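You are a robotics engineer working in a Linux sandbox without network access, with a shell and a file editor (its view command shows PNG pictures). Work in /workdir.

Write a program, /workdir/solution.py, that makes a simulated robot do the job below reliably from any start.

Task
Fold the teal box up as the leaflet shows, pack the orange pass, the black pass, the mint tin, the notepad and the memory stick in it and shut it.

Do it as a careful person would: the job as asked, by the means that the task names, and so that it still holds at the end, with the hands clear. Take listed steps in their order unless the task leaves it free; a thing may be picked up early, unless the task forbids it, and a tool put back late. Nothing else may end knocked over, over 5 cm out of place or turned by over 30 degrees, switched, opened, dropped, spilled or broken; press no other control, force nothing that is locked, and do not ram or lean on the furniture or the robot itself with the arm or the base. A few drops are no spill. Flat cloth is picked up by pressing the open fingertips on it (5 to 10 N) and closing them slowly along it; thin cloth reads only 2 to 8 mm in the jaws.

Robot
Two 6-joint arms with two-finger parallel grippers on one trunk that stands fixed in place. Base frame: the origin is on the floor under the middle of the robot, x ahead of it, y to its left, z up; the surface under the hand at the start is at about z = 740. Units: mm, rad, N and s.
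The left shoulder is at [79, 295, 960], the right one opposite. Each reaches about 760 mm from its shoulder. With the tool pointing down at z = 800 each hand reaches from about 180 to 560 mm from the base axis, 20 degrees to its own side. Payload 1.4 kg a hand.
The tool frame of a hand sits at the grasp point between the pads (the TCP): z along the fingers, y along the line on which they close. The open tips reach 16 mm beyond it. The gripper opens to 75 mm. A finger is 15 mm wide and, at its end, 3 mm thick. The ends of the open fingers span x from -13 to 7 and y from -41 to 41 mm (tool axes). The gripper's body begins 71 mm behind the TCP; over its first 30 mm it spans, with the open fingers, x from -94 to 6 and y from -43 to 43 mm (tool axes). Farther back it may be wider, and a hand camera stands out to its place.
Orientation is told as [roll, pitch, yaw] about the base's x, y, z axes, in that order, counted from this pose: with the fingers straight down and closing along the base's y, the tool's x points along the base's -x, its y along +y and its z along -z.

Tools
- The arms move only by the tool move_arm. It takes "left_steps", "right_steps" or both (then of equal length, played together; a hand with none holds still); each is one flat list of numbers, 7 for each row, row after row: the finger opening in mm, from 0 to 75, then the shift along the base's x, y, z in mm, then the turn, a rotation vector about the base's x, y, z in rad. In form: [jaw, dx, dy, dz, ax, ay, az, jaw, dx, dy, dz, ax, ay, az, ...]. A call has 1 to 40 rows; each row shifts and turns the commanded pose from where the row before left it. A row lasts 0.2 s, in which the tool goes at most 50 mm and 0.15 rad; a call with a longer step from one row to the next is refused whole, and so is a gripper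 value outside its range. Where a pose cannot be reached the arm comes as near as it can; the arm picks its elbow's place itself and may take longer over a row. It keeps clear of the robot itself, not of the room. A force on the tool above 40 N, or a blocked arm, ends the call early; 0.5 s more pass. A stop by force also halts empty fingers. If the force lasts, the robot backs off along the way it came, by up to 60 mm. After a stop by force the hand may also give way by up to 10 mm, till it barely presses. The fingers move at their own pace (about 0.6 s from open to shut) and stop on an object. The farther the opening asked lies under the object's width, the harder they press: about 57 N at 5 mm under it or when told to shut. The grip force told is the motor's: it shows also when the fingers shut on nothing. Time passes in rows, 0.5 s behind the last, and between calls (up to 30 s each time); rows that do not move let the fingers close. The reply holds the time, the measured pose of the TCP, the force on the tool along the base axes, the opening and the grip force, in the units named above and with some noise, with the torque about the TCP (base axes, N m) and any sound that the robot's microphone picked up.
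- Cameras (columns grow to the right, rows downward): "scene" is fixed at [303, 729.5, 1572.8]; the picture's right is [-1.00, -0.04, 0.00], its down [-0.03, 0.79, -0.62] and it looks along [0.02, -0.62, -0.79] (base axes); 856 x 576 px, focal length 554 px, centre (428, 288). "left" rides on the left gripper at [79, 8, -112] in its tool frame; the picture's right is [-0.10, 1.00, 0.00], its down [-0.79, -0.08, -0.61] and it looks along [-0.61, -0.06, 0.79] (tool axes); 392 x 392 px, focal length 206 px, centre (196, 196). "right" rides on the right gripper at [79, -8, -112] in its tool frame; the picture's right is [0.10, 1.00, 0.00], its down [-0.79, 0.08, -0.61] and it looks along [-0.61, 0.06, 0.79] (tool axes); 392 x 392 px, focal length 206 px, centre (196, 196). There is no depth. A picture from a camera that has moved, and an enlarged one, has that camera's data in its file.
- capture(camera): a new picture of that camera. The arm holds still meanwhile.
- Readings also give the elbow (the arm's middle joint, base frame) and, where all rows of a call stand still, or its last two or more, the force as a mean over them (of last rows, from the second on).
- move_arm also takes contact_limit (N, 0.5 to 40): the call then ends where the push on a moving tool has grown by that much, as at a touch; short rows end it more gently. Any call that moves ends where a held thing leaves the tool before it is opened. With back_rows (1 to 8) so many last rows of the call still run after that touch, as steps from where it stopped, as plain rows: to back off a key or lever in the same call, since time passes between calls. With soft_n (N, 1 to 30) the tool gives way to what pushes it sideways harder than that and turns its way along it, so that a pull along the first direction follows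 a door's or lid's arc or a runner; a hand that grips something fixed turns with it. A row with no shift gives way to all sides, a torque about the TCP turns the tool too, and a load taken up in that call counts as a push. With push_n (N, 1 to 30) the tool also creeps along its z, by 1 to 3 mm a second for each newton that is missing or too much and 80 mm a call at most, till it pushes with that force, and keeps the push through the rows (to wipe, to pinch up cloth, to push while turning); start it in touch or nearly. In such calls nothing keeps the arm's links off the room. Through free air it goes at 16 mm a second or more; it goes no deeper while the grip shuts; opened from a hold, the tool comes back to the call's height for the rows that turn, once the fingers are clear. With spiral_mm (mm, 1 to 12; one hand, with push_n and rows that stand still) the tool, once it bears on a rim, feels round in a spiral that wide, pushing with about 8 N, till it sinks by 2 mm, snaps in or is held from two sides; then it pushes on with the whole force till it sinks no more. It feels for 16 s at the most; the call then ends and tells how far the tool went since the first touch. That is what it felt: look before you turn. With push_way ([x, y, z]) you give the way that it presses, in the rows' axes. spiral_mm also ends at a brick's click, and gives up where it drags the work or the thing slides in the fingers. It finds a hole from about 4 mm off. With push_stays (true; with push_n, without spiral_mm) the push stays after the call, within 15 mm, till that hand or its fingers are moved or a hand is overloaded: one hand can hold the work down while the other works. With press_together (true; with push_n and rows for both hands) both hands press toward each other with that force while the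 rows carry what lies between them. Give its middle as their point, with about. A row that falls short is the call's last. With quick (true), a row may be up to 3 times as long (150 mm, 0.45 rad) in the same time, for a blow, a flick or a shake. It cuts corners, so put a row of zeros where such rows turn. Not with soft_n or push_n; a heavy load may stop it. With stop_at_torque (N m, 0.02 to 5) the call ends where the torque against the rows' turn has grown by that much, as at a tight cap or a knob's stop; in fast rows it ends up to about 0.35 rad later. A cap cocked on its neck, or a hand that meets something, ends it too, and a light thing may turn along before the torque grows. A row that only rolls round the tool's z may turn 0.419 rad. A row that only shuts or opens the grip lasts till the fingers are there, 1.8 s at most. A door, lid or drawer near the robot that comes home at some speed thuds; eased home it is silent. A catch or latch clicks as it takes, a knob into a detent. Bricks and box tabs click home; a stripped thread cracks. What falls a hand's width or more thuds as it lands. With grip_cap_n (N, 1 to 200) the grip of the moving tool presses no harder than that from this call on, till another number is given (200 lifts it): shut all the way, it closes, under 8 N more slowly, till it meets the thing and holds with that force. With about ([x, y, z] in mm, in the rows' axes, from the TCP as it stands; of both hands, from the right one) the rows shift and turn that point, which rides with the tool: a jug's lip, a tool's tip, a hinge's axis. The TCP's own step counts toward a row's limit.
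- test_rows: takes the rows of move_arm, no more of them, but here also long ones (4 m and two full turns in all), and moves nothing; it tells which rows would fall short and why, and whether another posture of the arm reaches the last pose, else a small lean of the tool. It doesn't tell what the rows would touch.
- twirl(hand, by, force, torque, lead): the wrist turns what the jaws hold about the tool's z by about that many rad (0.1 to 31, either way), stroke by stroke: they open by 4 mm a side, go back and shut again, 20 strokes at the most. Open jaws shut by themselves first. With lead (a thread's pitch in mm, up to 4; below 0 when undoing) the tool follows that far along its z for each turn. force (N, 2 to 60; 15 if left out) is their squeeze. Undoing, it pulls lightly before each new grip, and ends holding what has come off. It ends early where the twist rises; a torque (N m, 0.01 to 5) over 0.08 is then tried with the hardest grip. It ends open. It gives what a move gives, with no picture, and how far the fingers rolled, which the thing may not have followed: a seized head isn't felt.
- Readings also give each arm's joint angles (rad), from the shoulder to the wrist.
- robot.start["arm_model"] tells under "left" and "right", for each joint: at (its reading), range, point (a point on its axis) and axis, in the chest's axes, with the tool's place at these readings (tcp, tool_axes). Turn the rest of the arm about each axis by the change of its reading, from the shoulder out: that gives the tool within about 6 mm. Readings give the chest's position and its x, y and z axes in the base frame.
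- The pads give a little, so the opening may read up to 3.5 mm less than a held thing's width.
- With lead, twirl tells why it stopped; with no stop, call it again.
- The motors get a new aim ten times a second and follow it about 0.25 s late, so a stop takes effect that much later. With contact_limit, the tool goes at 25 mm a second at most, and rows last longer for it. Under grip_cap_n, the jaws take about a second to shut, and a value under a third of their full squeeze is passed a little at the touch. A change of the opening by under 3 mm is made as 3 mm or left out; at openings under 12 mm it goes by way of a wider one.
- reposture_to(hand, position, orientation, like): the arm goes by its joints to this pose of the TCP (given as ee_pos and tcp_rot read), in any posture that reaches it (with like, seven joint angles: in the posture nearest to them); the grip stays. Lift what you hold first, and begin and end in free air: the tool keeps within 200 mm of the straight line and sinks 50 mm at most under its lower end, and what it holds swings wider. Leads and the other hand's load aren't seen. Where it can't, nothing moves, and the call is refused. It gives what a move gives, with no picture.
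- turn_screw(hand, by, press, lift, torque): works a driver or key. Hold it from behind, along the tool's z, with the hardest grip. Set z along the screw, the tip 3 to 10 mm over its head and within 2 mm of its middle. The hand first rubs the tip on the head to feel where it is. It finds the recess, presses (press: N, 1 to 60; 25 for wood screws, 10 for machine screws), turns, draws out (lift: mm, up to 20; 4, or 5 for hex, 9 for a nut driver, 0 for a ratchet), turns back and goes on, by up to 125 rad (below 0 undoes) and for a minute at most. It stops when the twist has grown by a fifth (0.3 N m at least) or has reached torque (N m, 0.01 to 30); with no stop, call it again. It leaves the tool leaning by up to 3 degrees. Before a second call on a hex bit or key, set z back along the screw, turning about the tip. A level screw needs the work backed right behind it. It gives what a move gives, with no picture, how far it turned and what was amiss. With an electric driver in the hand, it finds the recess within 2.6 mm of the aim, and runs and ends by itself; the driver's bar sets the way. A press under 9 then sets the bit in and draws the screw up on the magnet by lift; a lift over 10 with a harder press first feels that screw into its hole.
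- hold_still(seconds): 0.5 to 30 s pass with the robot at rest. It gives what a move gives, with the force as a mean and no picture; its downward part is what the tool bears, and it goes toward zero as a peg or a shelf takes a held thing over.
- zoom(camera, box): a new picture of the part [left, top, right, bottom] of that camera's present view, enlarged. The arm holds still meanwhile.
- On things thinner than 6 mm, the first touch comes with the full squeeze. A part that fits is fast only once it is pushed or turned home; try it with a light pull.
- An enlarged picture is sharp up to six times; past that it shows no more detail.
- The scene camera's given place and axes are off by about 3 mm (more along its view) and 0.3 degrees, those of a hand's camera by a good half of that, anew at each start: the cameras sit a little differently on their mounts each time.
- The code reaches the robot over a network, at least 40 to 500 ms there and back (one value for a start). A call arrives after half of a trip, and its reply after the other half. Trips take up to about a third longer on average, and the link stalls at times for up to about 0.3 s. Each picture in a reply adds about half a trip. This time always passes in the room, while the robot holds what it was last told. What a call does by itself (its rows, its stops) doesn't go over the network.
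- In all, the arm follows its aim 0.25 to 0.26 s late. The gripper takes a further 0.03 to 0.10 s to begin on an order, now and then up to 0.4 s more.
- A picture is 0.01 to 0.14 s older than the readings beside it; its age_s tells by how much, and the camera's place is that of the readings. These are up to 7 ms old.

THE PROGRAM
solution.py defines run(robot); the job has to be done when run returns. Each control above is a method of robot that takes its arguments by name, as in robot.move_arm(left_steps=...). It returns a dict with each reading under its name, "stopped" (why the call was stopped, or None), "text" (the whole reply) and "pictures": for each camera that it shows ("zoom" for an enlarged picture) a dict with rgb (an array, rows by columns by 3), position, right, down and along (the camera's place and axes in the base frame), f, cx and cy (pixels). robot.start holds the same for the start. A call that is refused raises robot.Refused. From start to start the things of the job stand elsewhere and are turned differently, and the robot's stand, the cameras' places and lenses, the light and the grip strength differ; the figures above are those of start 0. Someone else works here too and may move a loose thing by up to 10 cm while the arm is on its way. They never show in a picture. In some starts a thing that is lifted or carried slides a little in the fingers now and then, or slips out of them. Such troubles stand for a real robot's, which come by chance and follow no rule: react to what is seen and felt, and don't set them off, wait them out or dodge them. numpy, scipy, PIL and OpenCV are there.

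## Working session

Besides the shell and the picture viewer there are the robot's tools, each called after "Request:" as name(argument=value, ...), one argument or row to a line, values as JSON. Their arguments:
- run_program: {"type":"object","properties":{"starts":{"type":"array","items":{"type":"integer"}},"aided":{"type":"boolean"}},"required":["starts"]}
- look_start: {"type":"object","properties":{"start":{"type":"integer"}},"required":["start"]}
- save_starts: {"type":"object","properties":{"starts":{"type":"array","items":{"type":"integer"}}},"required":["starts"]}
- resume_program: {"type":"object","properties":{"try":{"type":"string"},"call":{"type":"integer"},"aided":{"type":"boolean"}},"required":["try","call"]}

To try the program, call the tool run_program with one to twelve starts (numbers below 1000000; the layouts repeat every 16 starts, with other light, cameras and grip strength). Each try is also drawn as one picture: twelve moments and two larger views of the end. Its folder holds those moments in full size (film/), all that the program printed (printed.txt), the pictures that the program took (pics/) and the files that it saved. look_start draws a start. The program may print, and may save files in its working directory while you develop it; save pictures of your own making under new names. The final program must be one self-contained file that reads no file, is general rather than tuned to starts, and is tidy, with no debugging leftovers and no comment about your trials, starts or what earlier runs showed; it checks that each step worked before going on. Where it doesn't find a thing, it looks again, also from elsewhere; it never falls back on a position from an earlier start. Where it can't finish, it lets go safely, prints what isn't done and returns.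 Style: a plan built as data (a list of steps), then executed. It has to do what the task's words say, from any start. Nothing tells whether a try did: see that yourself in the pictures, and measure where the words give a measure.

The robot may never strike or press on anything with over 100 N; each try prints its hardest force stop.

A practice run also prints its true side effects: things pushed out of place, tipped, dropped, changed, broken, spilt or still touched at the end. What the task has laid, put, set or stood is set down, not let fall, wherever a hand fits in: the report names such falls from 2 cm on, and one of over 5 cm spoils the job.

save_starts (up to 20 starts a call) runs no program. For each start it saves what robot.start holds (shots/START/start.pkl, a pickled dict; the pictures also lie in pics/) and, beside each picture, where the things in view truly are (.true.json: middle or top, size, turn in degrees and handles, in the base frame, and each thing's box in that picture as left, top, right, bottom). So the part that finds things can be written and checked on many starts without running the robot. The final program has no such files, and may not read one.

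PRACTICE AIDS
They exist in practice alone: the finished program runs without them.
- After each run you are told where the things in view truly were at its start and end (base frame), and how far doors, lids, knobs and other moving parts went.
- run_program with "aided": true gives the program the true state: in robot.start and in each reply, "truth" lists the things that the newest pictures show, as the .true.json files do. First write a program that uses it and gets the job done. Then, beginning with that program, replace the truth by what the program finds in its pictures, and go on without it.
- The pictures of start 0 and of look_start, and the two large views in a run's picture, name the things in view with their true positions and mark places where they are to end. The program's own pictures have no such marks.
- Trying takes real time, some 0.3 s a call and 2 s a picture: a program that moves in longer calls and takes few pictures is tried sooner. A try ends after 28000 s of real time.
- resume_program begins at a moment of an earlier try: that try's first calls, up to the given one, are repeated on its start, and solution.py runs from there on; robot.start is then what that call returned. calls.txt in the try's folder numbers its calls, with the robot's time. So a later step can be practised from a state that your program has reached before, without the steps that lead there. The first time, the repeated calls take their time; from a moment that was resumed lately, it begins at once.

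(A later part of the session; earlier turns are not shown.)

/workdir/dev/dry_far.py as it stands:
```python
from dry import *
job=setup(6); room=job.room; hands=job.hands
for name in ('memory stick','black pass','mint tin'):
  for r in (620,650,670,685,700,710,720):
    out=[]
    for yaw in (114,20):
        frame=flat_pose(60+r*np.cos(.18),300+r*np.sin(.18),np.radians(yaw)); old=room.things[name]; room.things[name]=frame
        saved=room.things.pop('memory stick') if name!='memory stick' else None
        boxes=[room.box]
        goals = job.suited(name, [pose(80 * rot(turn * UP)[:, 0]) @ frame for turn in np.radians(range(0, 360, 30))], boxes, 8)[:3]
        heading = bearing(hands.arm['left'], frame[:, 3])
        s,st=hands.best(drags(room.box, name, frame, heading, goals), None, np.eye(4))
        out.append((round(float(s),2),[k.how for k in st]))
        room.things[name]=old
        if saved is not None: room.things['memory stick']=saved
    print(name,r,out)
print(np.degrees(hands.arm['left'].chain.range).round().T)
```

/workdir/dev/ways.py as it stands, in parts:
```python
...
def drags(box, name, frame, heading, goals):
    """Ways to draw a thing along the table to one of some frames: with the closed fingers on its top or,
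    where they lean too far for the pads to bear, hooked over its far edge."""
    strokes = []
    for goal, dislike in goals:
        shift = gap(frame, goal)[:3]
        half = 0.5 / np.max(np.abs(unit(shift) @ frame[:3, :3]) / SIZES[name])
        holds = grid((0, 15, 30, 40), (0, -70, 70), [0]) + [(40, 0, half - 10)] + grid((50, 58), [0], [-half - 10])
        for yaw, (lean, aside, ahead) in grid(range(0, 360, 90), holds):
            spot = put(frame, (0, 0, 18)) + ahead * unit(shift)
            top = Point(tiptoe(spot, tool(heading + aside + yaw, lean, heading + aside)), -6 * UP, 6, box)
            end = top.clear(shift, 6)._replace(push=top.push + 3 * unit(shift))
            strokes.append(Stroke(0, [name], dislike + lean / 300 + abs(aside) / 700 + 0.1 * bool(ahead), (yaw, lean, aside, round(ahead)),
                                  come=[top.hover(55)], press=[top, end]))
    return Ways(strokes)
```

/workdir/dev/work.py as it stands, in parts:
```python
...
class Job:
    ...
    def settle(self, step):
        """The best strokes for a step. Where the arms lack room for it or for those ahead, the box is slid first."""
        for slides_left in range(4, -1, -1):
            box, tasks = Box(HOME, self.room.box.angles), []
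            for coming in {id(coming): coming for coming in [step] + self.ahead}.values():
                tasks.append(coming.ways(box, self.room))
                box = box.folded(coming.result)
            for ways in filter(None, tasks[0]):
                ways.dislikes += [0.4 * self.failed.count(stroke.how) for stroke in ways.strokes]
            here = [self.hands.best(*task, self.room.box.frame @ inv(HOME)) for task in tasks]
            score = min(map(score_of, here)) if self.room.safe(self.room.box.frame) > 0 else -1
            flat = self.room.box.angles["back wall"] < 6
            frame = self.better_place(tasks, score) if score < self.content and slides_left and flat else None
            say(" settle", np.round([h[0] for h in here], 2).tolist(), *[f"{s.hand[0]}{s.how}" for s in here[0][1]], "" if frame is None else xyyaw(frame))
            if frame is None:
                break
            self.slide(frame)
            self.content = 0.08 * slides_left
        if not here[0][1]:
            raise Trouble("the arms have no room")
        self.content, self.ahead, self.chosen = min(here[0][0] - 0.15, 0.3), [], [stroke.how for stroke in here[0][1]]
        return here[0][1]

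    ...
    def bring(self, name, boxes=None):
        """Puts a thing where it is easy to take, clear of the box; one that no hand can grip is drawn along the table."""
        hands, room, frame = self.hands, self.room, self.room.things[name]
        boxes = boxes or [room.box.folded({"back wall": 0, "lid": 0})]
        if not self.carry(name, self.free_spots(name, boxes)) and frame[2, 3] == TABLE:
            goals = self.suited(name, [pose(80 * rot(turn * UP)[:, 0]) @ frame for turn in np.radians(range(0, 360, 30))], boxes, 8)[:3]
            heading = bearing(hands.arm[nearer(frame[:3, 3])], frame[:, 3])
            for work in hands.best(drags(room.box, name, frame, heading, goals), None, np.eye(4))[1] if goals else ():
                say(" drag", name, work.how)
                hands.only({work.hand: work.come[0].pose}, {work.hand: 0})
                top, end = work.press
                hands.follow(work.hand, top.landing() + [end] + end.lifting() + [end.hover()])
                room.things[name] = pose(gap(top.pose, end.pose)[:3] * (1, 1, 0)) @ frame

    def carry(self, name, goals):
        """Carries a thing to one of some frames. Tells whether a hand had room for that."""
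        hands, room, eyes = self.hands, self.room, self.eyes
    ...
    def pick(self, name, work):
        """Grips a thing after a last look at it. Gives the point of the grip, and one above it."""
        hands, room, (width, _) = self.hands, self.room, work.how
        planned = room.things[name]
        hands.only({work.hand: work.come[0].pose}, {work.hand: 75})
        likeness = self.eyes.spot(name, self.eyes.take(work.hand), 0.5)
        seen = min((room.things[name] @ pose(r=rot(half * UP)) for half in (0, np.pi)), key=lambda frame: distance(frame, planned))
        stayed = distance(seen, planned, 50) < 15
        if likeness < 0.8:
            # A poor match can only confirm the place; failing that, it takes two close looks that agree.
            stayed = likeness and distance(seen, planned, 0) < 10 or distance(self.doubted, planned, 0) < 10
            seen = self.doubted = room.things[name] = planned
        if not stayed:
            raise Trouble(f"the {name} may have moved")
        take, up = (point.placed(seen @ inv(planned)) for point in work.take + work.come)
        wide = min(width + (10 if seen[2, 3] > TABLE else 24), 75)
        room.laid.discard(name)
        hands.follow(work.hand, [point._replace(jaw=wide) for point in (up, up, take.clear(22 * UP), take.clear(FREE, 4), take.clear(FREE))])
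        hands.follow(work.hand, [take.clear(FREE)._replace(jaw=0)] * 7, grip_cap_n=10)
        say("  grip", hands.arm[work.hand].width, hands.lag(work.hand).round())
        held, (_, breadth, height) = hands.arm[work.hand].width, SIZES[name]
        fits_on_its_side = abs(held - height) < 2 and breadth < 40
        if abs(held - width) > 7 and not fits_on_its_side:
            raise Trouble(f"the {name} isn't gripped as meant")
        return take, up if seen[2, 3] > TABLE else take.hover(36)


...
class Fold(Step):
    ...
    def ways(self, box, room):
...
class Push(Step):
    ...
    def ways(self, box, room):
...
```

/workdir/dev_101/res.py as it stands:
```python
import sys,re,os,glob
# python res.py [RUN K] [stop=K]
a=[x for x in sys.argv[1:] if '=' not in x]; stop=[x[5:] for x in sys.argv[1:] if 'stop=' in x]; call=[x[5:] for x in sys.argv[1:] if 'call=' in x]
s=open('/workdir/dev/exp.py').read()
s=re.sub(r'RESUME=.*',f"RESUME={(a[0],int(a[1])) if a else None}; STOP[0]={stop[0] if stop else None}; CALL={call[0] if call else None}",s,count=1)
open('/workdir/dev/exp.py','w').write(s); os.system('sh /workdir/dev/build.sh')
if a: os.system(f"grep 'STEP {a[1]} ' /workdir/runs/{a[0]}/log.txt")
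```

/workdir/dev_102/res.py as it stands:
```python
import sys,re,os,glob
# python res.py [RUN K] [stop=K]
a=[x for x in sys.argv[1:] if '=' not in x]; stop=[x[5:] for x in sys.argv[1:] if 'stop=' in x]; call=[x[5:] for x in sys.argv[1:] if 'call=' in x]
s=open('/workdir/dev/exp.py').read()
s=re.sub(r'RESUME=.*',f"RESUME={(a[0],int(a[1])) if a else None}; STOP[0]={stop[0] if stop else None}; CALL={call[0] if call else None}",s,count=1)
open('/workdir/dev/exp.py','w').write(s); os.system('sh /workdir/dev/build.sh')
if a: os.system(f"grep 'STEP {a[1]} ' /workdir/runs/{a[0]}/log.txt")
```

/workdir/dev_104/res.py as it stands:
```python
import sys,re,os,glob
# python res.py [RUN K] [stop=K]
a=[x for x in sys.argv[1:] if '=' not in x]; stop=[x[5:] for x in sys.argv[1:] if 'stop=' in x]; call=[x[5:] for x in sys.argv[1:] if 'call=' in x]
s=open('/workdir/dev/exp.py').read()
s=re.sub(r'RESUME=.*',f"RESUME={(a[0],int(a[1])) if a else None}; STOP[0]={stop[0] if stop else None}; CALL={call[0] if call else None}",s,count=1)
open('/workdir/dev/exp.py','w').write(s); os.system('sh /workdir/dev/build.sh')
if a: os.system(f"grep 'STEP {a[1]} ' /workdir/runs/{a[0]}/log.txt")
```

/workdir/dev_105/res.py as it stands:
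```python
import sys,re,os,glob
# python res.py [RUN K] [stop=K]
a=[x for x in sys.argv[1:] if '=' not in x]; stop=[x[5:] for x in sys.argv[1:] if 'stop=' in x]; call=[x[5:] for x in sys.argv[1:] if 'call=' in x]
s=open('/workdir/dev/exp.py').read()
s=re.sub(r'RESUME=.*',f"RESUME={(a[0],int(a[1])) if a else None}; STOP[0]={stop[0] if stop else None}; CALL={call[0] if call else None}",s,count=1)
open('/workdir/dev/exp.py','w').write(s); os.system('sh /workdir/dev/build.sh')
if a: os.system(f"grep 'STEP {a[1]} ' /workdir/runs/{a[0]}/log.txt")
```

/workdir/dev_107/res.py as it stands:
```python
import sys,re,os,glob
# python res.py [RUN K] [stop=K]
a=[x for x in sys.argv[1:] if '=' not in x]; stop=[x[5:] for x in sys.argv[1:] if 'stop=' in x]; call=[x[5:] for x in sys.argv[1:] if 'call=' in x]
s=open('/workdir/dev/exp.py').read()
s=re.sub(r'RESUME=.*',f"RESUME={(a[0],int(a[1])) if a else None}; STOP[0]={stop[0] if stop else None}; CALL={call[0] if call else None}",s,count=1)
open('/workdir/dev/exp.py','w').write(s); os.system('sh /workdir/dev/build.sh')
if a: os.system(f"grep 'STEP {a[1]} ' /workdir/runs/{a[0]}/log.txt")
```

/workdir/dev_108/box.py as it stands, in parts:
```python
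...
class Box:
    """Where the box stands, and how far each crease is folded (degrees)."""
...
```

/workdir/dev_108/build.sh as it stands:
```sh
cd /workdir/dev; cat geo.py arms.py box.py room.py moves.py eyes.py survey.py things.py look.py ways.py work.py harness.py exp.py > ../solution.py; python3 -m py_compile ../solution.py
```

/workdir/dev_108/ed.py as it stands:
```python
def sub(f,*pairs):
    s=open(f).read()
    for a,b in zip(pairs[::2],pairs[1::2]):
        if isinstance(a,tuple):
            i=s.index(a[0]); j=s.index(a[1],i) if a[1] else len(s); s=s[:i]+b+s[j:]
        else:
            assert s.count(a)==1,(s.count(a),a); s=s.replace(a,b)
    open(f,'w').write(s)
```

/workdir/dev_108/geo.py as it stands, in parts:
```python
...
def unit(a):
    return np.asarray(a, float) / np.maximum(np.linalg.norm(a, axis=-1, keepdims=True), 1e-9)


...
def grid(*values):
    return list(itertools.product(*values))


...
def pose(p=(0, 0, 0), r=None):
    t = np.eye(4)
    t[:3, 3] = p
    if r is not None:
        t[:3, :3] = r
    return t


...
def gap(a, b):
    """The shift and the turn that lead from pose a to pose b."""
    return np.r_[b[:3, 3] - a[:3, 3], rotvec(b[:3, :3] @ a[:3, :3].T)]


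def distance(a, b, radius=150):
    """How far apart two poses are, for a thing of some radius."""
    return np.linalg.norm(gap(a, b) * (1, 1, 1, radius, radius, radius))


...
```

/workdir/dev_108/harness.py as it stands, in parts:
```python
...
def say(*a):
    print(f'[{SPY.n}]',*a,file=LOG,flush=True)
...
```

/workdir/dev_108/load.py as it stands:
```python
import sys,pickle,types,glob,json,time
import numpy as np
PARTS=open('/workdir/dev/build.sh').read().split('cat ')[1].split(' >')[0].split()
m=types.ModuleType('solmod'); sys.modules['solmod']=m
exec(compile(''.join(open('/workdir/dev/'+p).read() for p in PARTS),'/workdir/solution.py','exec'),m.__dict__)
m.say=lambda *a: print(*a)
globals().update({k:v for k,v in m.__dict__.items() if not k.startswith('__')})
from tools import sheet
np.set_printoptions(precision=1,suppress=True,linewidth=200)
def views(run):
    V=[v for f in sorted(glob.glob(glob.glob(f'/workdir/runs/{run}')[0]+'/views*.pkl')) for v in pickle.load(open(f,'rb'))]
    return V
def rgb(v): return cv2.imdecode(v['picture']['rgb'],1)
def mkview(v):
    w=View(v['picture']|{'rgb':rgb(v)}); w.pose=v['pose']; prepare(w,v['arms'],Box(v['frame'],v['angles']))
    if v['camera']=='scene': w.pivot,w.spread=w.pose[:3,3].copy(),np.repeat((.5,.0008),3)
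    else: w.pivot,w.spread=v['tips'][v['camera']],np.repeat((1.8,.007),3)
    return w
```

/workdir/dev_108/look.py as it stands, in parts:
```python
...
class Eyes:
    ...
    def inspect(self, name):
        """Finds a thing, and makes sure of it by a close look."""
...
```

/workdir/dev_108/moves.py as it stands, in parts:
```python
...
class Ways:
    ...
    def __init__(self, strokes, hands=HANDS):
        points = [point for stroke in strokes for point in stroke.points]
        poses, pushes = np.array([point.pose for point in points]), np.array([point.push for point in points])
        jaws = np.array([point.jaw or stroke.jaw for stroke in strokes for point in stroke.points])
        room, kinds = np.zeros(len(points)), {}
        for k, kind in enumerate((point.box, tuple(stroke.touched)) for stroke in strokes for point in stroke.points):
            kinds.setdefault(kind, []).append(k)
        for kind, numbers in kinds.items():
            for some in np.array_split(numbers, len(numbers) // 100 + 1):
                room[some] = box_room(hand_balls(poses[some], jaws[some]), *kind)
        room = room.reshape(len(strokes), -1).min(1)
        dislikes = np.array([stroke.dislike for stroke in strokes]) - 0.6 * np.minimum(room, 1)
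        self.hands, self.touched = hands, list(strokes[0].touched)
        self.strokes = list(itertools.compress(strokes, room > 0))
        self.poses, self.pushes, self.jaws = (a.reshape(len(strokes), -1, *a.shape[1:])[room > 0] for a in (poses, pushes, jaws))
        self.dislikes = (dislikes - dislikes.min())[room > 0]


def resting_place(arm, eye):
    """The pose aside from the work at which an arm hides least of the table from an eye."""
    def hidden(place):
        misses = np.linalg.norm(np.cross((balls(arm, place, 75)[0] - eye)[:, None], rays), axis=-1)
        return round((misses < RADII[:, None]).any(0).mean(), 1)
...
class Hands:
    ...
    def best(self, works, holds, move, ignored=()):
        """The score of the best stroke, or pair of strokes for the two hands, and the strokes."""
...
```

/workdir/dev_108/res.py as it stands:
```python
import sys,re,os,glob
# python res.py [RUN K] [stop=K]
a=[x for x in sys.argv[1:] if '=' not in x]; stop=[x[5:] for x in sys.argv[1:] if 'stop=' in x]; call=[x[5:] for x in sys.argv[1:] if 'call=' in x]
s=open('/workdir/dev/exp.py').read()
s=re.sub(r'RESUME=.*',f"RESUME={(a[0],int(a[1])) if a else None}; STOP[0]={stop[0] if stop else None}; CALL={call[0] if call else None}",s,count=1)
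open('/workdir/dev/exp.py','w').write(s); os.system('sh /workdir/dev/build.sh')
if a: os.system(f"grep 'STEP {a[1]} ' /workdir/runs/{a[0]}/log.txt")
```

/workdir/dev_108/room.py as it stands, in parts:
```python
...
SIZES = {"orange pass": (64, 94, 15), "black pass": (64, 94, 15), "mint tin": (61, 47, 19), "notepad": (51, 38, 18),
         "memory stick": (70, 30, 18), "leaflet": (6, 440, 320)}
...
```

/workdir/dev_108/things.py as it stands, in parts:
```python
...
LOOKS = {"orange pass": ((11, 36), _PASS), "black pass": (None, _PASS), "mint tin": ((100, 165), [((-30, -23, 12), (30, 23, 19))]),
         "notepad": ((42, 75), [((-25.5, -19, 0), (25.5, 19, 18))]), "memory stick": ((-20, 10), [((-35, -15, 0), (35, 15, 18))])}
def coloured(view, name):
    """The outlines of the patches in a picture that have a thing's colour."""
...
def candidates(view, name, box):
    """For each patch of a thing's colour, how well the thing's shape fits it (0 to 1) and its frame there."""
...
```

```bash
cd /workdir/dev; cat > /tmp/e.py <<'EOF'
from ed import sub
sub('ways.py','''(yaw, lean, aside, round(ahead)),''','''(lean, np.sign(ahead)),''')
sub('work.py','''            for ways in filter(None, tasks[0]):
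                ways.dislikes += [0.4 * self.failed.count(stroke.how) for stroke in ways.strokes]
''','''            for ways in filter(None, tasks[0]):
                ways.shun(self.failed)
''','''            for work in hands.best(drags(room.box, name, frame, heading, goals), None, np.eye(4))[1] if goals else ():
                say(" drag", name, work.how)
''','''            for work in hands.best(drags(room.box, name, frame, heading, goals).shun(self.failed), None, np.eye(4))[1] if goals else ():
                say(" drag", name, work.how)
''','''                room.things[name] = pose(gap(top.pose, end.pose)[:3] * (1, 1, 0)) @ frame
''','''                room.things[name] = pose(gap(top.pose, end.pose)[:3] * (1, 1, 0)) @ frame
                self.eyes.inspect(name)
                self.failed += [work.how] * int(distance(frame, room.things[name], 0) < 25)
''')
sub('moves.py','''        self.dislikes = (dislikes - dislikes.min())[room > 0]
''','''        self.dislikes = (dislikes - dislikes.min())[room > 0]

    def shun(self, failed):
        """Dislikes strokes for each time that they have failed."""
        self.dislikes += [0.4 * failed.count(stroke.how) for stroke in self.strokes]
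        return self
''')
EOF
PYTHONPATH=. python3 /tmp/e.py; python res.py 113_start390 4 stop=5
```

```text
[85] STEP 4 Fetch memory stick t 165 cpu 9
```

Request:
resume_program(
  try="113_start390",
  call=85,
  aided=true,
)

```text
start 390: the program ran to its end; ended at 500 s after 175 calls; force stops 0; side effects: none; picture: runs/114_start390/film.png
truly, at the start (base frame, mm): teal box middle [509.0, 59.0, 741.0], turned 13.0 degrees; orange pass middle [446.0, -266.0, 748.0], turned 48.0 degrees; teal box inside top [508.0, 60.0, 743.0], turned 13.0 degrees; black pass middle [682.0, -235.0, 748.0], turned -95.0 degrees; mint tin middle [541.0, 587.0, 749.0], turned -12.0 degrees; notepad middle [449.0, 536.0, 749.0], turned -7.0 degrees; memory stick middle [704.0, 374.0, 749.0], turned 113.0 degrees; teal box left lid wing middle [336.0, 259.0, 741.0], turned to 0.0 degrees (shut 90.0, open 0.0); teal box lid middle [456.0, 284.0, 741.0], turned to 0.0 degrees (shut 90.0, open 0.0); teal box lid flap middle [431.0, 389.0, 741.0], turned to 0.0 degrees (shut 90.0, open 0.0); green lanyard head middle [450.0, -689.0, 795.0], turned -90.0 degrees; teal box left back ear middle [352.0, 143.0, 741.0], turned to 0.0 degrees (shut 90.0, open 0.0); teal box back wall middle [482.0, 174.0, 741.0], turned to -0.0 degrees (shut 90.0, open 0.0); teal box right lid wing middle [575.0, 315.0, 741.0], turned to 0.0 degrees (shut 90.0, open 0.0); pass sleeve middle [350.0, -761.0, 784.0], turned -90.0 degrees; teal box left side middle [379.0, 28.0, 741.0], turned to 0.0 degrees (shut 90.0, open 0.0)
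truly, at the end (base frame, mm): teal box middle [509.0, 59.0, 741.0], turned 13.0 degrees; teal box inside top [508.0, 60.0, 743.0], turned 13.0 degrees; mint tin middle [393.0, 648.0, 749.0], turned 5.0 degrees; notepad middle [449.0, 536.0, 749.0], turned -7.0 degrees; memory stick middle [390.0, 472.0, 755.0], turned 123.0 degrees; green lanyard head middle [450.0, -689.0, 795.0], turned -90.0 degrees; teal box lid flap middle [431.0, 389.0, 741.0], turned to 0.0 degrees (shut 90.0, open 0.0); pass sleeve middle [350.0, -761.0, 784.0], turned -90.0 degrees; long lanyard rest middle [441.0, -765.0, 765.0], turned -90.0 degrees; pass sleeve middle [350.0, -833.0, 784.0], turned -90.0 degrees; teal box lid middle [456.0, 284.0, 741.0], turned to 0.0 degrees (shut 90.0, open 0.0); teal box right lid wing middle [575.0, 315.0, 741.0], turned to 0.0 degrees (shut 90.0, open 0.0); teal box left lid wing middle [336.0, 259.0, 741.0], turned to 0.0 degrees (shut 90.0, open 0.0); pass sleeve middle [350.0, -905.0, 784.0], turned -90.0 degrees; long slotted bar middle [350.0, -905.0, 750.0], turned -90.0 degrees; teal box back wall middle [482.0, 174.0, 741.0], turned to -0.0 degrees (shut 90.0, open 0.0)
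truly, parts that move: teal box left lid wing turns from 90 (shut) to 0 (open) degrees: 0 at the start, 0 to 0 on the way, 0 at the end; teal box lid turns from 90 (shut) to 0 (open) degrees: 0 at the start, 0 to 0 on the way, 0 at the end; teal box lid flap turns from 90 (shut) to 0 (open) degrees: 0 at the start, 0 to 0 on the way, 0 at the end; teal box left back ear turns from 90 (shut) to 0 (open) degrees: 0 at the start, 0 to 0 on the way, 0 at the end; teal box back wall turns from 90 (shut) to 0 (open) degrees: -0 at the start, -0 to -0 on the way, -0 at the end; teal box right lid wing turns from 90 (shut) to 0 (open) degrees: 0 at the start, 0 to 0 on the way, 0 at the end; teal box left side turns from 90 (shut) to 0 (open) degrees: 0 at the start, 0 to 0 on the way, 0 at the end; teal box left front ear turns from 90 (shut) to 0 (open) degrees: -0 at the start, -0 to -0 on the way, -0 at the end
```

```bash
cd /workdir; cat runs/114*/log.txt | cut -c1-200
```

```text
[85] STEP 4 Fetch memory stick t 165 cpu 0
[87]   spot mem l 0.92 734,419,-64 e0,-1 z749
[87]  drag memory stick (40, np.float64(1.0))
[91]   spot mem l 0.79 726,410,-60 e13,-2 z755
[93]   spot mem l 0.85 720,413,-70 e7,0 z755
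[95]   spot mem l 0.83 720,416,-67 e7,3 z755
[95]  drag memory stick (40, np.int64(0))
[99]   spot mem l 0.95 657,452,-66 e8,1 z755
[101]   spot mem l 0.95 658,450,-68 e8,-1 z755
[103]   spot mem l 0.96 657,451,-67 e8,0 z755
[103]  drag memory stick (30, np.int64(0))
[107]   spot mem l 0.95 596,491,-67 e7,2 z755
[109]   spot mem l 0.95 596,490,-66 e7,1 z755
[110]   spot mem l 0.95 596,491,-66 e7,1 z755
[110]  carry memory stick left 30 lean 38.0 [395. 470. -58.]
[112]   spot mem l 0.61 590,487,-60 e1,-2 z755
[114]   grip 17.6 [1. 1. 4.]
[120]   spot mem l 0.62 396,468,-50 e2,-4 z755
[122]   spot mem l 0.71 400,474,-51 e6,2 z755
[124]   spot mem l 0.63 398,478,-66 e5,5 z755
[126]   spot mem l 0.63 399,470,-47 e5,-2 z755
[128]   spot mem l 0.62 404,477,-57 e10,5 z755
[130]   spot mem s 0.63 394,467,-62 e1,-5 z755
[131]   spot mem l 0.83 407,472,-56 e13,-1 z755
[133]   spot mem l 0.62 403,477,-58 e9,5 z755
[135]   spot mem l 0.62 398,477,-66 e4,5 z755
[137]   spot mem l 0.63 399,471,-46 e5,-1 z755
[139]   spot mem s 0.56 394,467,-62 e1,-5 z755
[140]   spot mem l 0.77 407,474,-57 e13,2 z755
[142]   spot mem l 0.62 403,478,-56 e9,6 z755
[144]   spot mem l 0.62 397,476,-67 e3,4 z755
[146]   spot mem l 0.63 399,470,-46 e5,-3 z755
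[149]   spot mem l 0.69 406,473,-58 e13,1 z755
[151]   spot mem l 0.62 403,478,-58 e9,6 z755
[153]   spot mem l 0.62 396,476,-67 e3,4 z755
[155]   spot mem l 0.62 399,470,-48 e5,-2 z755
[158]   spot mem l 0.63 407,473,-53 e13,1 z755
[164]   spot mem r 0.66 396,487,-72 e3,15 z755
[170]   spot mem l 0.61 399,472,-56 e5,0 z755
[185] TROUBLE the memory stick can't be found
[194]  see lrs 117/117 513,60,13 e0,1,0 l0,0,0 r0,0,0
[196]   spot mem l 0.64 403,478,-57 e9,6 z755
[199]   spot mem s 0.63 394,467,-62 e1,-5 z755
[200]   spot mem l 0.86 407,472,-56 e13,0 z755
[202]   spot mem l 0.62 403,480,-55 e9,7 z755
[204]   spot mem l 0.63 397,476,-68 e3,4 z755
[206]   spot mem l 0.63 399,470,-46 e5,-2 z755
[208]   spot mem s 0.56 394,469,-64 e0,-4 z755
[209]   spot mem l 0.77 405,474,-57 e11,2 z755
[211]   spot mem l 0.62 403,478,-58 e9,6 z755
[213]   spot mem l 0.62 397,476,-67 e4,4 z755
[215]   spot mem l 0.64 400,471,-49 e6,-1 z755
[218]   spot mem l 0.68 406,473,-57 e12,1 z755
[220]   spot mem l 0.62 404,478,-57 e10,6 z755
[222]   spot mem l 0.62 398,475,-66 e4,3 z755
[224]   spot mem l 0.62 400,471,-49 e7,-1 z755
[227]   spot mem l 0.64 404,474,-56 e10,1 z755
[233]   spot mem r 0.64 397,489,-67 e4,17 z755
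[239]   spot mem l 0.63 400,475,-53 e6,3 z755
[254] TROUBLE the memory stick can't be found
[260] STEP 5 Fold right side t 500 cpu 11
[260] END cpu 11 clock 499.8
```

```bash
cd /workdir/dev; cat things.py; cat sheet.py; python3 sheet.py 114_start390 86 131 5 300
```

```text
# ---------------------------------------------------------------- finding the loose things and the leaflet

# Each thing's hue (None for black), and the blocks of it that have this colour: lowest and highest corner.
_PASS = [((-26, -42, 11), (26, 35, 12)), ((-33.5, -10.5, 3), (33.5, 10.5, 16))]
LOOKS = {"orange pass": ((11, 36), _PASS), "black pass": (None, _PASS), "mint tin": ((100, 165), [((-30, -23, 12), (30, 23, 19))]),
         "notepad": ((42, 75), [((-25.5, -19, 0), (25.5, 19, 18))]), "memory stick": ((-20, 10), [((-35, -15, 0), (35, 15, 18))])}


def coloured(view, name):
    """The outlines of the patches in a picture that have a thing's colour."""
    hue, saturation, value = cv2.split(cv2.cvtColor(cv2.GaussianBlur(view.rgb, (0, 0), 0.7), cv2.COLOR_RGB2HSV))
    if LOOKS[name][0]:
        low, high = LOOKS[name][0]
        masks = [((hue - low) % 360 < high - low) & (saturation > least) & (value > 22) for least in (0.42, 0.27)]
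    else:
        around = np.minimum(cv2.morphologyEx(value, cv2.MORPH_CLOSE, np.ones((81, 81))), 205)
        masks = [(value < share * around) & (abs(view.tint + 0.1 * value + 3) < 0.3 * value + 9) for share in (0.3, 0.42, 0.56)]
    outlines = lambda mask: cv2.findContours(mask.astype(np.uint8), cv2.RETR_EXTERNAL, cv2.CHAIN_APPROX_NONE)[0]
    for mask in masks:
        for outline in outlines(mask & (view.hidden < 0.5)):
            area, hull = cv2.contourArea(outline), cv2.convexHull(outline)
            if area > 25:
                # Lettering may cut a bay into a plain block's patch.
                whole = hull if "pass" not in name and area > 0.72 * cv2.contourArea(hull) else outline
                brush = cv2.getStructuringElement(cv2.MORPH_ELLIPSE, (7, 7)) if area > 1600 else np.ones((3, 3))
                yield from outlines(cv2.morphologyEx(cv2.fillPoly(np.zeros(mask.shape, np.uint8), [whole], 1), cv2.MORPH_OPEN, brush))


def on_level(view, px, z):
    ray = view.pose[:3, :3] @ np.r_[(px - view.centre) / view.f, 1]
    return view.pose[:3, 3] + ray * (z - view.pose[2, 3]) / min(ray[2], -0.01)


def ground(box, point):
    """The height on which a thing lies at a place."""
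    return TABLE + CARD * (box.distances(vec(*point[:2], TABLE + 1))[0] < 1)


def candidates(view, name, box):
    """For each patch of a thing's colour, how well the thing's shape fits it (0 to 1) and its frame there."""
    parts = np.array([grid(*zip(*block)) for block in LOOKS[name][1]], float)
    raised = box.corners()[..., 2].max(1) > TABLE + 25
    shown = np.pad((view.hidden < 0.5) & (silhouette(box, view, view.pose, some=raised) == 0), 30)
    for outline in coloured(view, name):
        middle = on_level(view, outline.mean((0, 1)), TABLE + 13)
        area = cv2.contourArea(outline) * (put(inv(view.pose), middle)[2] / view.f) ** 2
        if not (len(outline) > 20 and 0.25 < area / np.prod(SIZES[name][:2]) < 2.5 and 165 < middle[0] < 900 and -660 < middle[1] < 760):
            continue
        corner, z = outline.min((0, 1)) - 30, ground(box, middle)
        patch = cv2.fillPoly(np.zeros(np.ptp(outline, axis=(0, 1))[::-1] + 60, np.uint8), [outline - corner], 1)
        counted = shown[corner[1] + 30:, corner[0] + 30:][:len(patch), :patch.shape[1]] | patch

        def overlap(place):
            frame, shape = pose((*place[:2], z), rot((0, 0, np.radians(place[2])))), np.zeros_like(patch)
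            for px in view.project(put(frame, parts)) - corner:
                cv2.fillConvexPoly(shape, cv2.convexHull((16 * px).astype(np.int32)), 1, shift=4)
            both, either, either_shown = map(np.count_nonzero, (shape & patch, shape | patch, (shape | patch) & counted))
            return both / (0.3 * either + 0.7 * either_shown), frame, place

        fits = [overlap(vec(*middle[:2], yaw)) for yaw in range(0, 360, 20)]
        for step, count in ((6, 12), (4, 8), (3, 6), (3, 4), (2, 4), (2, 4), (2, 3), (1, 3), (1, 2), (1, 2), (1, 2), (0.5, 2), (0.5, 1)):
            fits = [max([f] + [overlap(f[2] + step * way) for way in np.r_[np.eye(3), -np.eye(3)]], key=score_of) for f in fits]
            fits = sorted(fits, key=score_of)[-count:]
        yield fits[0][:2]


def find_leaflet(views, box):
    """The leaflet's frame: that of the leaning plane on which its teal drawings lie alike in several pictures."""
    drawings = [view.teal * (1 - view.hidden) * (1 - cv2.dilate(silhouette(box, view, view.pose), np.ones((9, 9)))) for view in views]
    spots = np.array(grid([0], range(-520, 521, 8), range(15, 260, 8)), float)
    best = (0, None)
    for x, yaw in grid(np.arange(box.frame[0, 3] + 100, 900, 6), np.radians(range(-24, 25, 3))):
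        frame = flat_pose(x, 0, yaw) @ pose(r=rot((0, np.radians(27), 0)))
        votes = sum(sample(teal, view.project(put(frame, spots))) for teal, view in zip(drawings, views)) > 1.5
        best = max(best, (votes.sum(), frame, votes), key=score_of)
    return best[1] @ pose((0, np.percentile(spots[best[2], 1], (1, 99)).mean(), 0)) if best[0] > 60 else None
import sys,glob,cv2,numpy as np,os
run,a,b=sys.argv[1],int(sys.argv[2]),int(sys.argv[3]); cols=int(sys.argv[4]) if len(sys.argv)>4 else 4; S=int(sys.argv[5]) if len(sys.argv)>5 else 392
fs=[f for f in sorted(glob.glob(f'/workdir/runs/{run}/pics/*.png'),key=lambda f:int(os.path.basename(f).split('_')[0])) if a<=int(os.path.basename(f).split('_')[0])<=b]
ims=[]
for f in fs:
    im=cv2.imread(f); s=S/max(im.shape[:2]); im=cv2.resize(im,None,fx=s,fy=s,interpolation=cv2.INTER_AREA); c=np.zeros((S,S,3),np.uint8); c[:im.shape[0],:im.shape[1]]=im[:S,:S]
    cv2.putText(c,os.path.basename(f)[:-4],(3,14),0,.5,(0,255,255),1); ims.append(c)
while len(ims)%cols: ims.append(ims[0]*0)
cv2.imwrite('/tmp/a.png',np.vstack([np.hstack(ims[k:k+cols]) for k in range(0,len(ims),cols)]))
```

View /tmp/a.png

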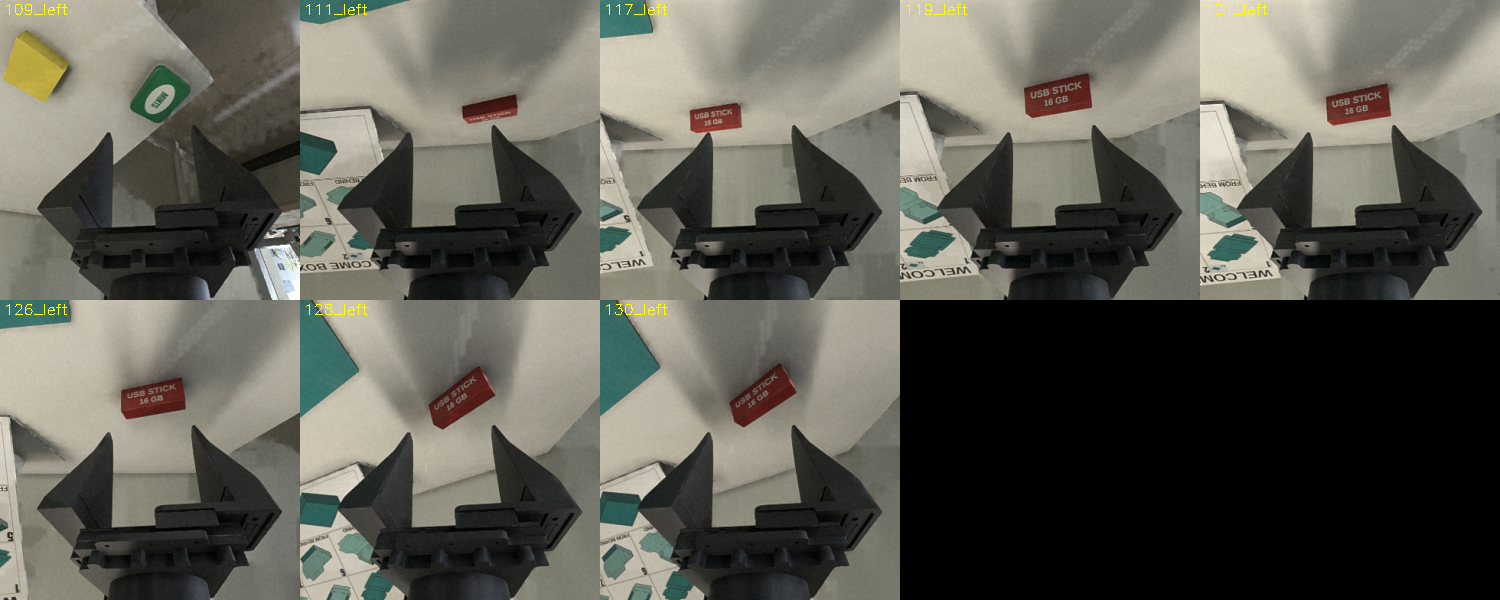

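```bash
cd /workdir/dev; cat > /tmp/e.py <<'EOF'
from ed import sub
sub('things.py','''    parts = np.array([grid(*zip(*block)) for block in LOOKS[name][1]], float)
''','''    flat, (_, breadth, height) = np.array([grid(*zip(*block)) for block in LOOKS[name][1]], float), SIZES[name]
    on_its_side = flat[..., (0, 2, 1)] + (0, -height / 2, breadth / 2)
''','''    for outline in coloured(view, name):
        middle''','''    for outline, (parts, doubt) in grid(coloured(view, name), [(flat, 0)] + [(on_its_side, 0.11)] * (name in TIPPY)):
        middle''','''            return both / (0.3 * either + 0.7 * either_shown), frame, place''','''            return both / (0.3 * either + 0.7 * either_shown) - doubt, frame, place''',
'''(35, 15, 18))])}
''','''(35, 15, 18))])}
TIPPY = ("notepad", "memory stick")
''')
sub('work.py','''        held, (_, breadth, height) = hands.arm[work.hand].width, SIZES[name]
        fits_on_its_side = abs(held - height) < 2 and breadth < 40
        if abs(held - width) > 7 and not fits_on_its_side:''','''        held = hands.arm[work.hand].width
        on_its_side = name in TIPPY and abs(held - SIZES[name][2]) < 2
        if abs(held - width) > 7 and not on_its_side:''')
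sub('ways.py','''        half = 0.5 / np.max(np.abs(unit(shift) @ frame[:3, :3]) / SIZES[name])
        holds = grid((0, 15, 30, 40), (0, -70, 70), [0]) + [(40, 0, half - 10)] + grid((50, 58), [0], [-half - 10])
''','''        halves, slant = np.divide(SIZES[name][:2], 2), np.abs(unit(shift) @ frame[:3, :2]) + 0.01
        near, far = (np.maximum(halves - 19, 1) / slant).min(), (halves / slant).min() + 10
        holds = grid((0, 15, 30, 40), (0, -70, 70), [0]) + [(40, 0, near)] + grid((50, 58), [0], [-far])
''')
EOF
PYTHONPATH=. python3 /tmp/e.py; grep -n "def grid" -A3 geo.py; ./py dry_far.py; cat > side.py <<'EOF'
from load import *
for run in sys.argv[1:]:
  for d in sorted(glob.glob(f'/workdir/runs/{run}')):
    for v in views(d.split('/')[-1]):
        T={t['name']:t for t in v.get('truth') or []} if isinstance(v.get('truth'),list) else v.get('truth') or {}
        w=None
        for name in ('notepad','memory stick'):
            if name not in T: continue
            c=np.array(T[name]['centre'])
            if v['camera']=='scene' or np.linalg.norm(v['pose'][:3,3]-c)>330: continue
            w=w or mkview(v); box=Box(v['frame'],v['angles']); out=[]
            for tip in ((),('notepad','memory stick')):
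                m.TIPPY=tip; out.append(max(list(candidates(w,name,box))+[(0,np.eye(4))],key=score_of))
            if out[1][0]>out[0][0] and out[1][0]>.6: print(d[-12:],name[:3],'z',c[2],*[f"{l:.2f} {(f[:2,3]-c[:2]).round()}" for l,f in out],flush=True)
EOF
sed -n 1,101p harness.py | grep -n "def keep" -A10
```

```text
39:def grid(*values):
40-    return list(itertools.product(*values))
41-
42-
memory stick 620 [(0.9, [(30, np.int64(0))]), (0.9, [(30, np.int64(0))])]
memory stick 650 [(0.87, [(40, np.int64(0))]), (0.87, [(40, np.int64(0))])]
memory stick 670 [(0.71, [(50, np.float64(-1.0))]), (0.73, [(50, np.float64(-1.0))])]
memory stick 685 [(0.45, [(50, np.float64(-1.0))]), (0.7, [(50, np.float64(-1.0))])]
memory stick 700 [(0.07, [(58, np.float64(-1.0))]), (0.2, [(58, np.float64(-1.0))])]
memory stick 710 [(-1.0, []), (0.17, [(58, np.float64(-1.0))])]
memory stick 720 [(-1.0, []), (-1.0, [])]
black pass 620 [(0.9, [(30, np.int64(0))]), (0.9, [(30, np.int64(0))])]
black pass 650 [(0.87, [(40, np.int64(0))]), (0.87, [(40, np.int64(0))])]
black pass 670 [(0.77, [(40, np.float64(1.0))]), (0.77, [(40, np.float64(1.0))])]
black pass 685 [(0.75, [(40, np.float64(1.0))]), (0.42, [(40, np.float64(1.0))])]
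black pass 700 [(0.36, [(40, np.float64(1.0))]), (0.16, [(58, np.float64(-1.0))])]
black pass 710 [(0.17, [(58, np.float64(-1.0))]), (-0.08, [(58, np.float64(-1.0))])]
black pass 720 [(-0.31, [(58, np.float64(-1.0))]), (-1.0, [])]
mint tin 620 [(0.9, [(30, np.int64(0))]), (0.9, [(30, np.int64(0))])]
mint tin 650 [(0.87, [(40, np.int64(0))]), (0.87, [(40, np.int64(0))])]
mint tin 670 [(0.72, [(50, np.float64(-1.0))]), (0.74, [(40, np.float64(1.0))])]
mint tin 685 [(0.51, [(50, np.float64(-1.0))]), (0.6, [(50, np.float64(-1.0))])]
mint tin 700 [(0.15, [(58, np.float64(-1.0))]), (0.18, [(58, np.float64(-1.0))])]
mint tin 710 [(-1.0, []), (0.14, [(58, np.float64(-1.0))])]
mint tin 720 [(-1.0, []), (-1.0, [])]
[[-148.  -88.    2.  -88.    2. -118.]
 [ 173.  118.  175.   88.  178.  118.]]
68:def keep(hands,camera,view):
69-    picture=dict(SPY.last); picture['rgb']=cv2.imencode('.jpg',np.asarray(picture['rgb'])[...,:3],[cv2.IMWRITE_JPEG_QUALITY,95,cv2.IMWRITE_JPEG_SAMPLING_FACTOR,cv2.IMWRITE_JPEG_SAMPLING_FACTOR_444])[1]
70-    VIEWS.append(dict(n=SPY.n,camera=camera,picture=picture,pose=view.pose,truth=SPY.truth,frame=hands.room.box.frame,angles=hands.room.box.angles,things=dict(hands.room.things),
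71-                      arms=[balls(a,a.now(),a.width)[0] for a in hands.arm.values()],tips={h:put(a.now(),TIP) for h,a in hands.arm.items()}))
72-def xyyaw(f): return np.r_[f[:2,3],np.degrees(yaw_of(f))]
73-WORLD=[np.eye(4)]
74-def world(box): WORLD[0]=box.frame@inv(true_box(SPY.truth,box)[0].frame) if SPY.truth else np.eye(4)
75-def tangle(name):
76-    T={t['name']:t for t in SPY.truth or []}
77-    return T.get('teal box '+name,{}).get('now')
78-def lstate():
```

```bash
cd /workdir/dev; time ./py side.py 114_start390 113_start37* 113_start38* 113_start39[0-6] 2>&1 | cut -c1-120 | awk 'NR<=14 || !/z 755/'; python res.py 113_start390 4 stop=5
```

```text
114_start390 mem z 755.0 0.79 [17. -1.] 0.83 [ 4. -2.]
114_start390 mem z 755.0 0.61 [ 5. -2.] 0.81 [5. 1.]
114_start390 mem z 755.0 0.62 [ 6. -4.] 0.74 [1. 4.]
114_start390 mem z 755.0 0.74 [10.  4.] 0.78 [ 6. -1.]
114_start390 mem z 755.0 0.63 [8. 6.] 0.68 [8. 2.]
114_start390 mem z 755.0 0.63 [11. -2.] 0.72 [ 6. -1.]
114_start390 mem z 755.0 0.62 [13.  5.] 0.66 [7. 0.]
114_start390 mem z 755.0 0.62 [13.  6.] 0.66 [ 7. -1.]
114_start390 mem z 755.0 0.63 [7. 4.] 0.69 [8. 1.]
114_start390 mem z 755.0 0.63 [ 9. -1.] 0.74 [ 5. -1.]
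114_start390 mem z 755.0 0.63 [12.  6.] 0.68 [6. 0.]
114_start390 mem z 755.0 0.63 [7. 4.] 0.69 [6. 1.]
114_start390 mem z 755.0 0.63 [ 8. -2.] 0.73 [ 6. -1.]
114_start390 mem z 755.0 0.62 [13.  5.] 0.66 [ 6. -1.]
[85] STEP 4 Fetch memory stick t 165 cpu 9
real	1m12.599s
user	1m8.147s
sys	0m3.363s
```

Request:
resume_program(
  try="113_start390",
  call=85,
  aided=true,
)

```text
start 390: the program ran to its end; ended at 265 s after 49 calls; force stops 0; side effects: none; picture: runs/115_start390/film.png
truly, at the start (base frame, mm): teal box middle [509.0, 59.0, 741.0], turned 13.0 degrees; orange pass middle [446.0, -266.0, 748.0], turned 48.0 degrees; teal box inside top [508.0, 60.0, 743.0], turned 13.0 degrees; black pass middle [682.0, -235.0, 748.0], turned -95.0 degrees; mint tin middle [541.0, 587.0, 749.0], turned -12.0 degrees; notepad middle [449.0, 536.0, 749.0], turned -7.0 degrees; memory stick middle [704.0, 374.0, 749.0], turned 113.0 degrees; teal box left lid wing middle [336.0, 259.0, 741.0], turned to 0.0 degrees (shut 90.0, open 0.0); teal box lid middle [456.0, 284.0, 741.0], turned to 0.0 degrees (shut 90.0, open 0.0); teal box lid flap middle [431.0, 389.0, 741.0], turned to 0.0 degrees (shut 90.0, open 0.0); green lanyard head middle [450.0, -689.0, 795.0], turned -90.0 degrees; teal box left back ear middle [352.0, 143.0, 741.0], turned to 0.0 degrees (shut 90.0, open 0.0); teal box back wall middle [482.0, 174.0, 741.0], turned to -0.0 degrees (shut 90.0, open 0.0); teal box right lid wing middle [575.0, 315.0, 741.0], turned to 0.0 degrees (shut 90.0, open 0.0); pass sleeve middle [350.0, -761.0, 784.0], turned -90.0 degrees; teal box left side middle [379.0, 28.0, 741.0], turned to 0.0 degrees (shut 90.0, open 0.0)
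truly, at the end (base frame, mm): teal box middle [509.0, 59.0, 741.0], turned 13.0 degrees; orange pass middle [446.0, -266.0, 748.0], turned 48.0 degrees; teal box inside top [508.0, 60.0, 743.0], turned 13.0 degrees; black pass middle [580.0, -204.0, 748.0], turned -94.0 degrees; mint tin middle [393.0, 648.0, 749.0], turned 5.0 degrees; notepad middle [449.0, 536.0, 749.0], turned -7.0 degrees; memory stick middle [464.0, 610.0, 749.0], turned 91.0 degrees; teal box lid flap middle [431.0, 389.0, 741.0], turned to 0.0 degrees (shut 90.0, open 0.0); teal box right lid wing middle [575.0, 315.0, 741.0], turned to 0.0 degrees (shut 90.0, open 0.0); teal box lid middle [456.0, 284.0, 741.0], turned to 0.0 degrees (shut 90.0, open 0.0); green lanyard head middle [450.0, -689.0, 795.0], turned -90.0 degrees; pass sleeve middle [350.0, -761.0, 784.0], turned -90.0 degrees; teal box left lid wing middle [336.0, 259.0, 741.0], turned to 0.0 degrees (shut 90.0, open 0.0); long lanyard rest middle [441.0, -765.0, 765.0], turned -90.0 degrees; pass sleeve middle [350.0, -833.0, 784.0], turned -90.0 degrees; teal box right back ear middle [611.0, 203.0, 741.0], turned to 0.0 degrees (shut 90.0, open 0.0)
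truly, parts that move: teal box left lid wing turns from 90 (shut) to 0 (open) degrees: 0 at the start, 0 to 0 on the way, 0 at the end; teal box lid turns from 90 (shut) to 0 (open) degrees: 0 at the start, 0 to 0 on the way, 0 at the end; teal box lid flap turns from 90 (shut) to 0 (open) degrees: 0 at the start, 0 to 0 on the way, 0 at the end; teal box left back ear turns from 90 (shut) to 0 (open) degrees: 0 at the start, 0 to 0 on the way, 0 at the end; teal box back wall turns from 90 (shut) to 0 (open) degrees: -0 at the start, -0 to -0 on the way, -0 at the end; teal box right lid wing turns from 90 (shut) to 0 (open) degrees: 0 at the start, 0 to 0 on the way, 0 at the end; teal box left side turns from 90 (shut) to 0 (open) degrees: 0 at the start, 0 to 0 on the way, 0 at the end; teal box right back ear turns from 90 (shut) to 0 (open) degrees: 0 at the start, 0 to 0 on the way, 0 at the end
```

```bash
cd /workdir; cat runs/115*/log.txt | cut -c1-200
```

```text
[85] STEP 4 Fetch memory stick t 165 cpu 0
[87]   spot mem l 0.91 734,419,-62 e-1,-1 z749
[87]  drag memory stick (50, np.float64(-1.0))
[91]   spot mem l 0.92 694,493,-62 e0,-1 z749
[93]   spot mem l 0.91 691,495,-65 e-3,1 z749
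[95]   spot mem l 0.94 695,493,-63 e1,-2 z749
[95]  drag memory stick (40, np.int64(0))
[99]   spot mem l 0.93 625,531,-65 e1,-1 z749
[100]   spot mem l 0.93 625,532,-65 e1,-1 z749
[101]   spot mem l 0.93 625,531,-65 e1,-1 z749
[101]  drag memory stick (30, np.int64(0))
[105]   spot mem l 0.93 559,569,-65 e1,-2 z749
[107]   spot mem l 0.93 559,570,-66 e1,-1 z749
[108]   spot mem l 0.93 559,570,-66 e1,-1 z749
[108]  carry memory stick left 30 lean 38.0 [470. 610. -91.]
[110]   spot mem l 0.58 571,548,-67 e12,-24 z749
[110] TROUBLE the memory stick may have moved
[118]  see ls 125/134 513,60,13 e0,0,0 l0,0,0
[120]   spot mem l 0.94 559,570,-65 e1,-1 z749
[121]   spot mem l 0.93 559,570,-65 e1,-1 z749
[121]  carry memory stick left 30 lean 38.0 [470. 610. -91.]
[124]   spot mem l 0.6 572,545,-67 e13,-26 z749
[126]   grip 31.5 [2. 1. 4.]
[132]   spot mem l 0.92 469,612,-89 e1,2 z749
[134]   spot mem l 0.94 469,610,-88 e1,0 z749
[134] STEP 5 Fold right side t 264 cpu 4
[134] END cpu 4 clock None
```

```bash
cd /workdir; ls; cp -r /workdir/dev /workdir/dev_115; cd /workdir/dev; python3 final.py; cp /workdir/solution.py /workdir/solution_116.py; wc /workdir/solution.py /workdir/solution_109.py
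```

```text
__pycache__
dev
dev_089
dev_091
dev_101
dev_102
dev_104
dev_105
dev_107
dev_108
dev_mid
dev_old
pics
runs
shots
solution.py
solution_102.py
solution_107.py
solution_109.py
start0
undefined {'trouble'}
unused ['_', '__init__', 'run']
attrs only stored []
2366 lines; longest 171
  2365  15509 123938 /workdir/solution.py
  2317  15210 121442 /workdir/solution_109.py
  4682  30719 245380 total
```

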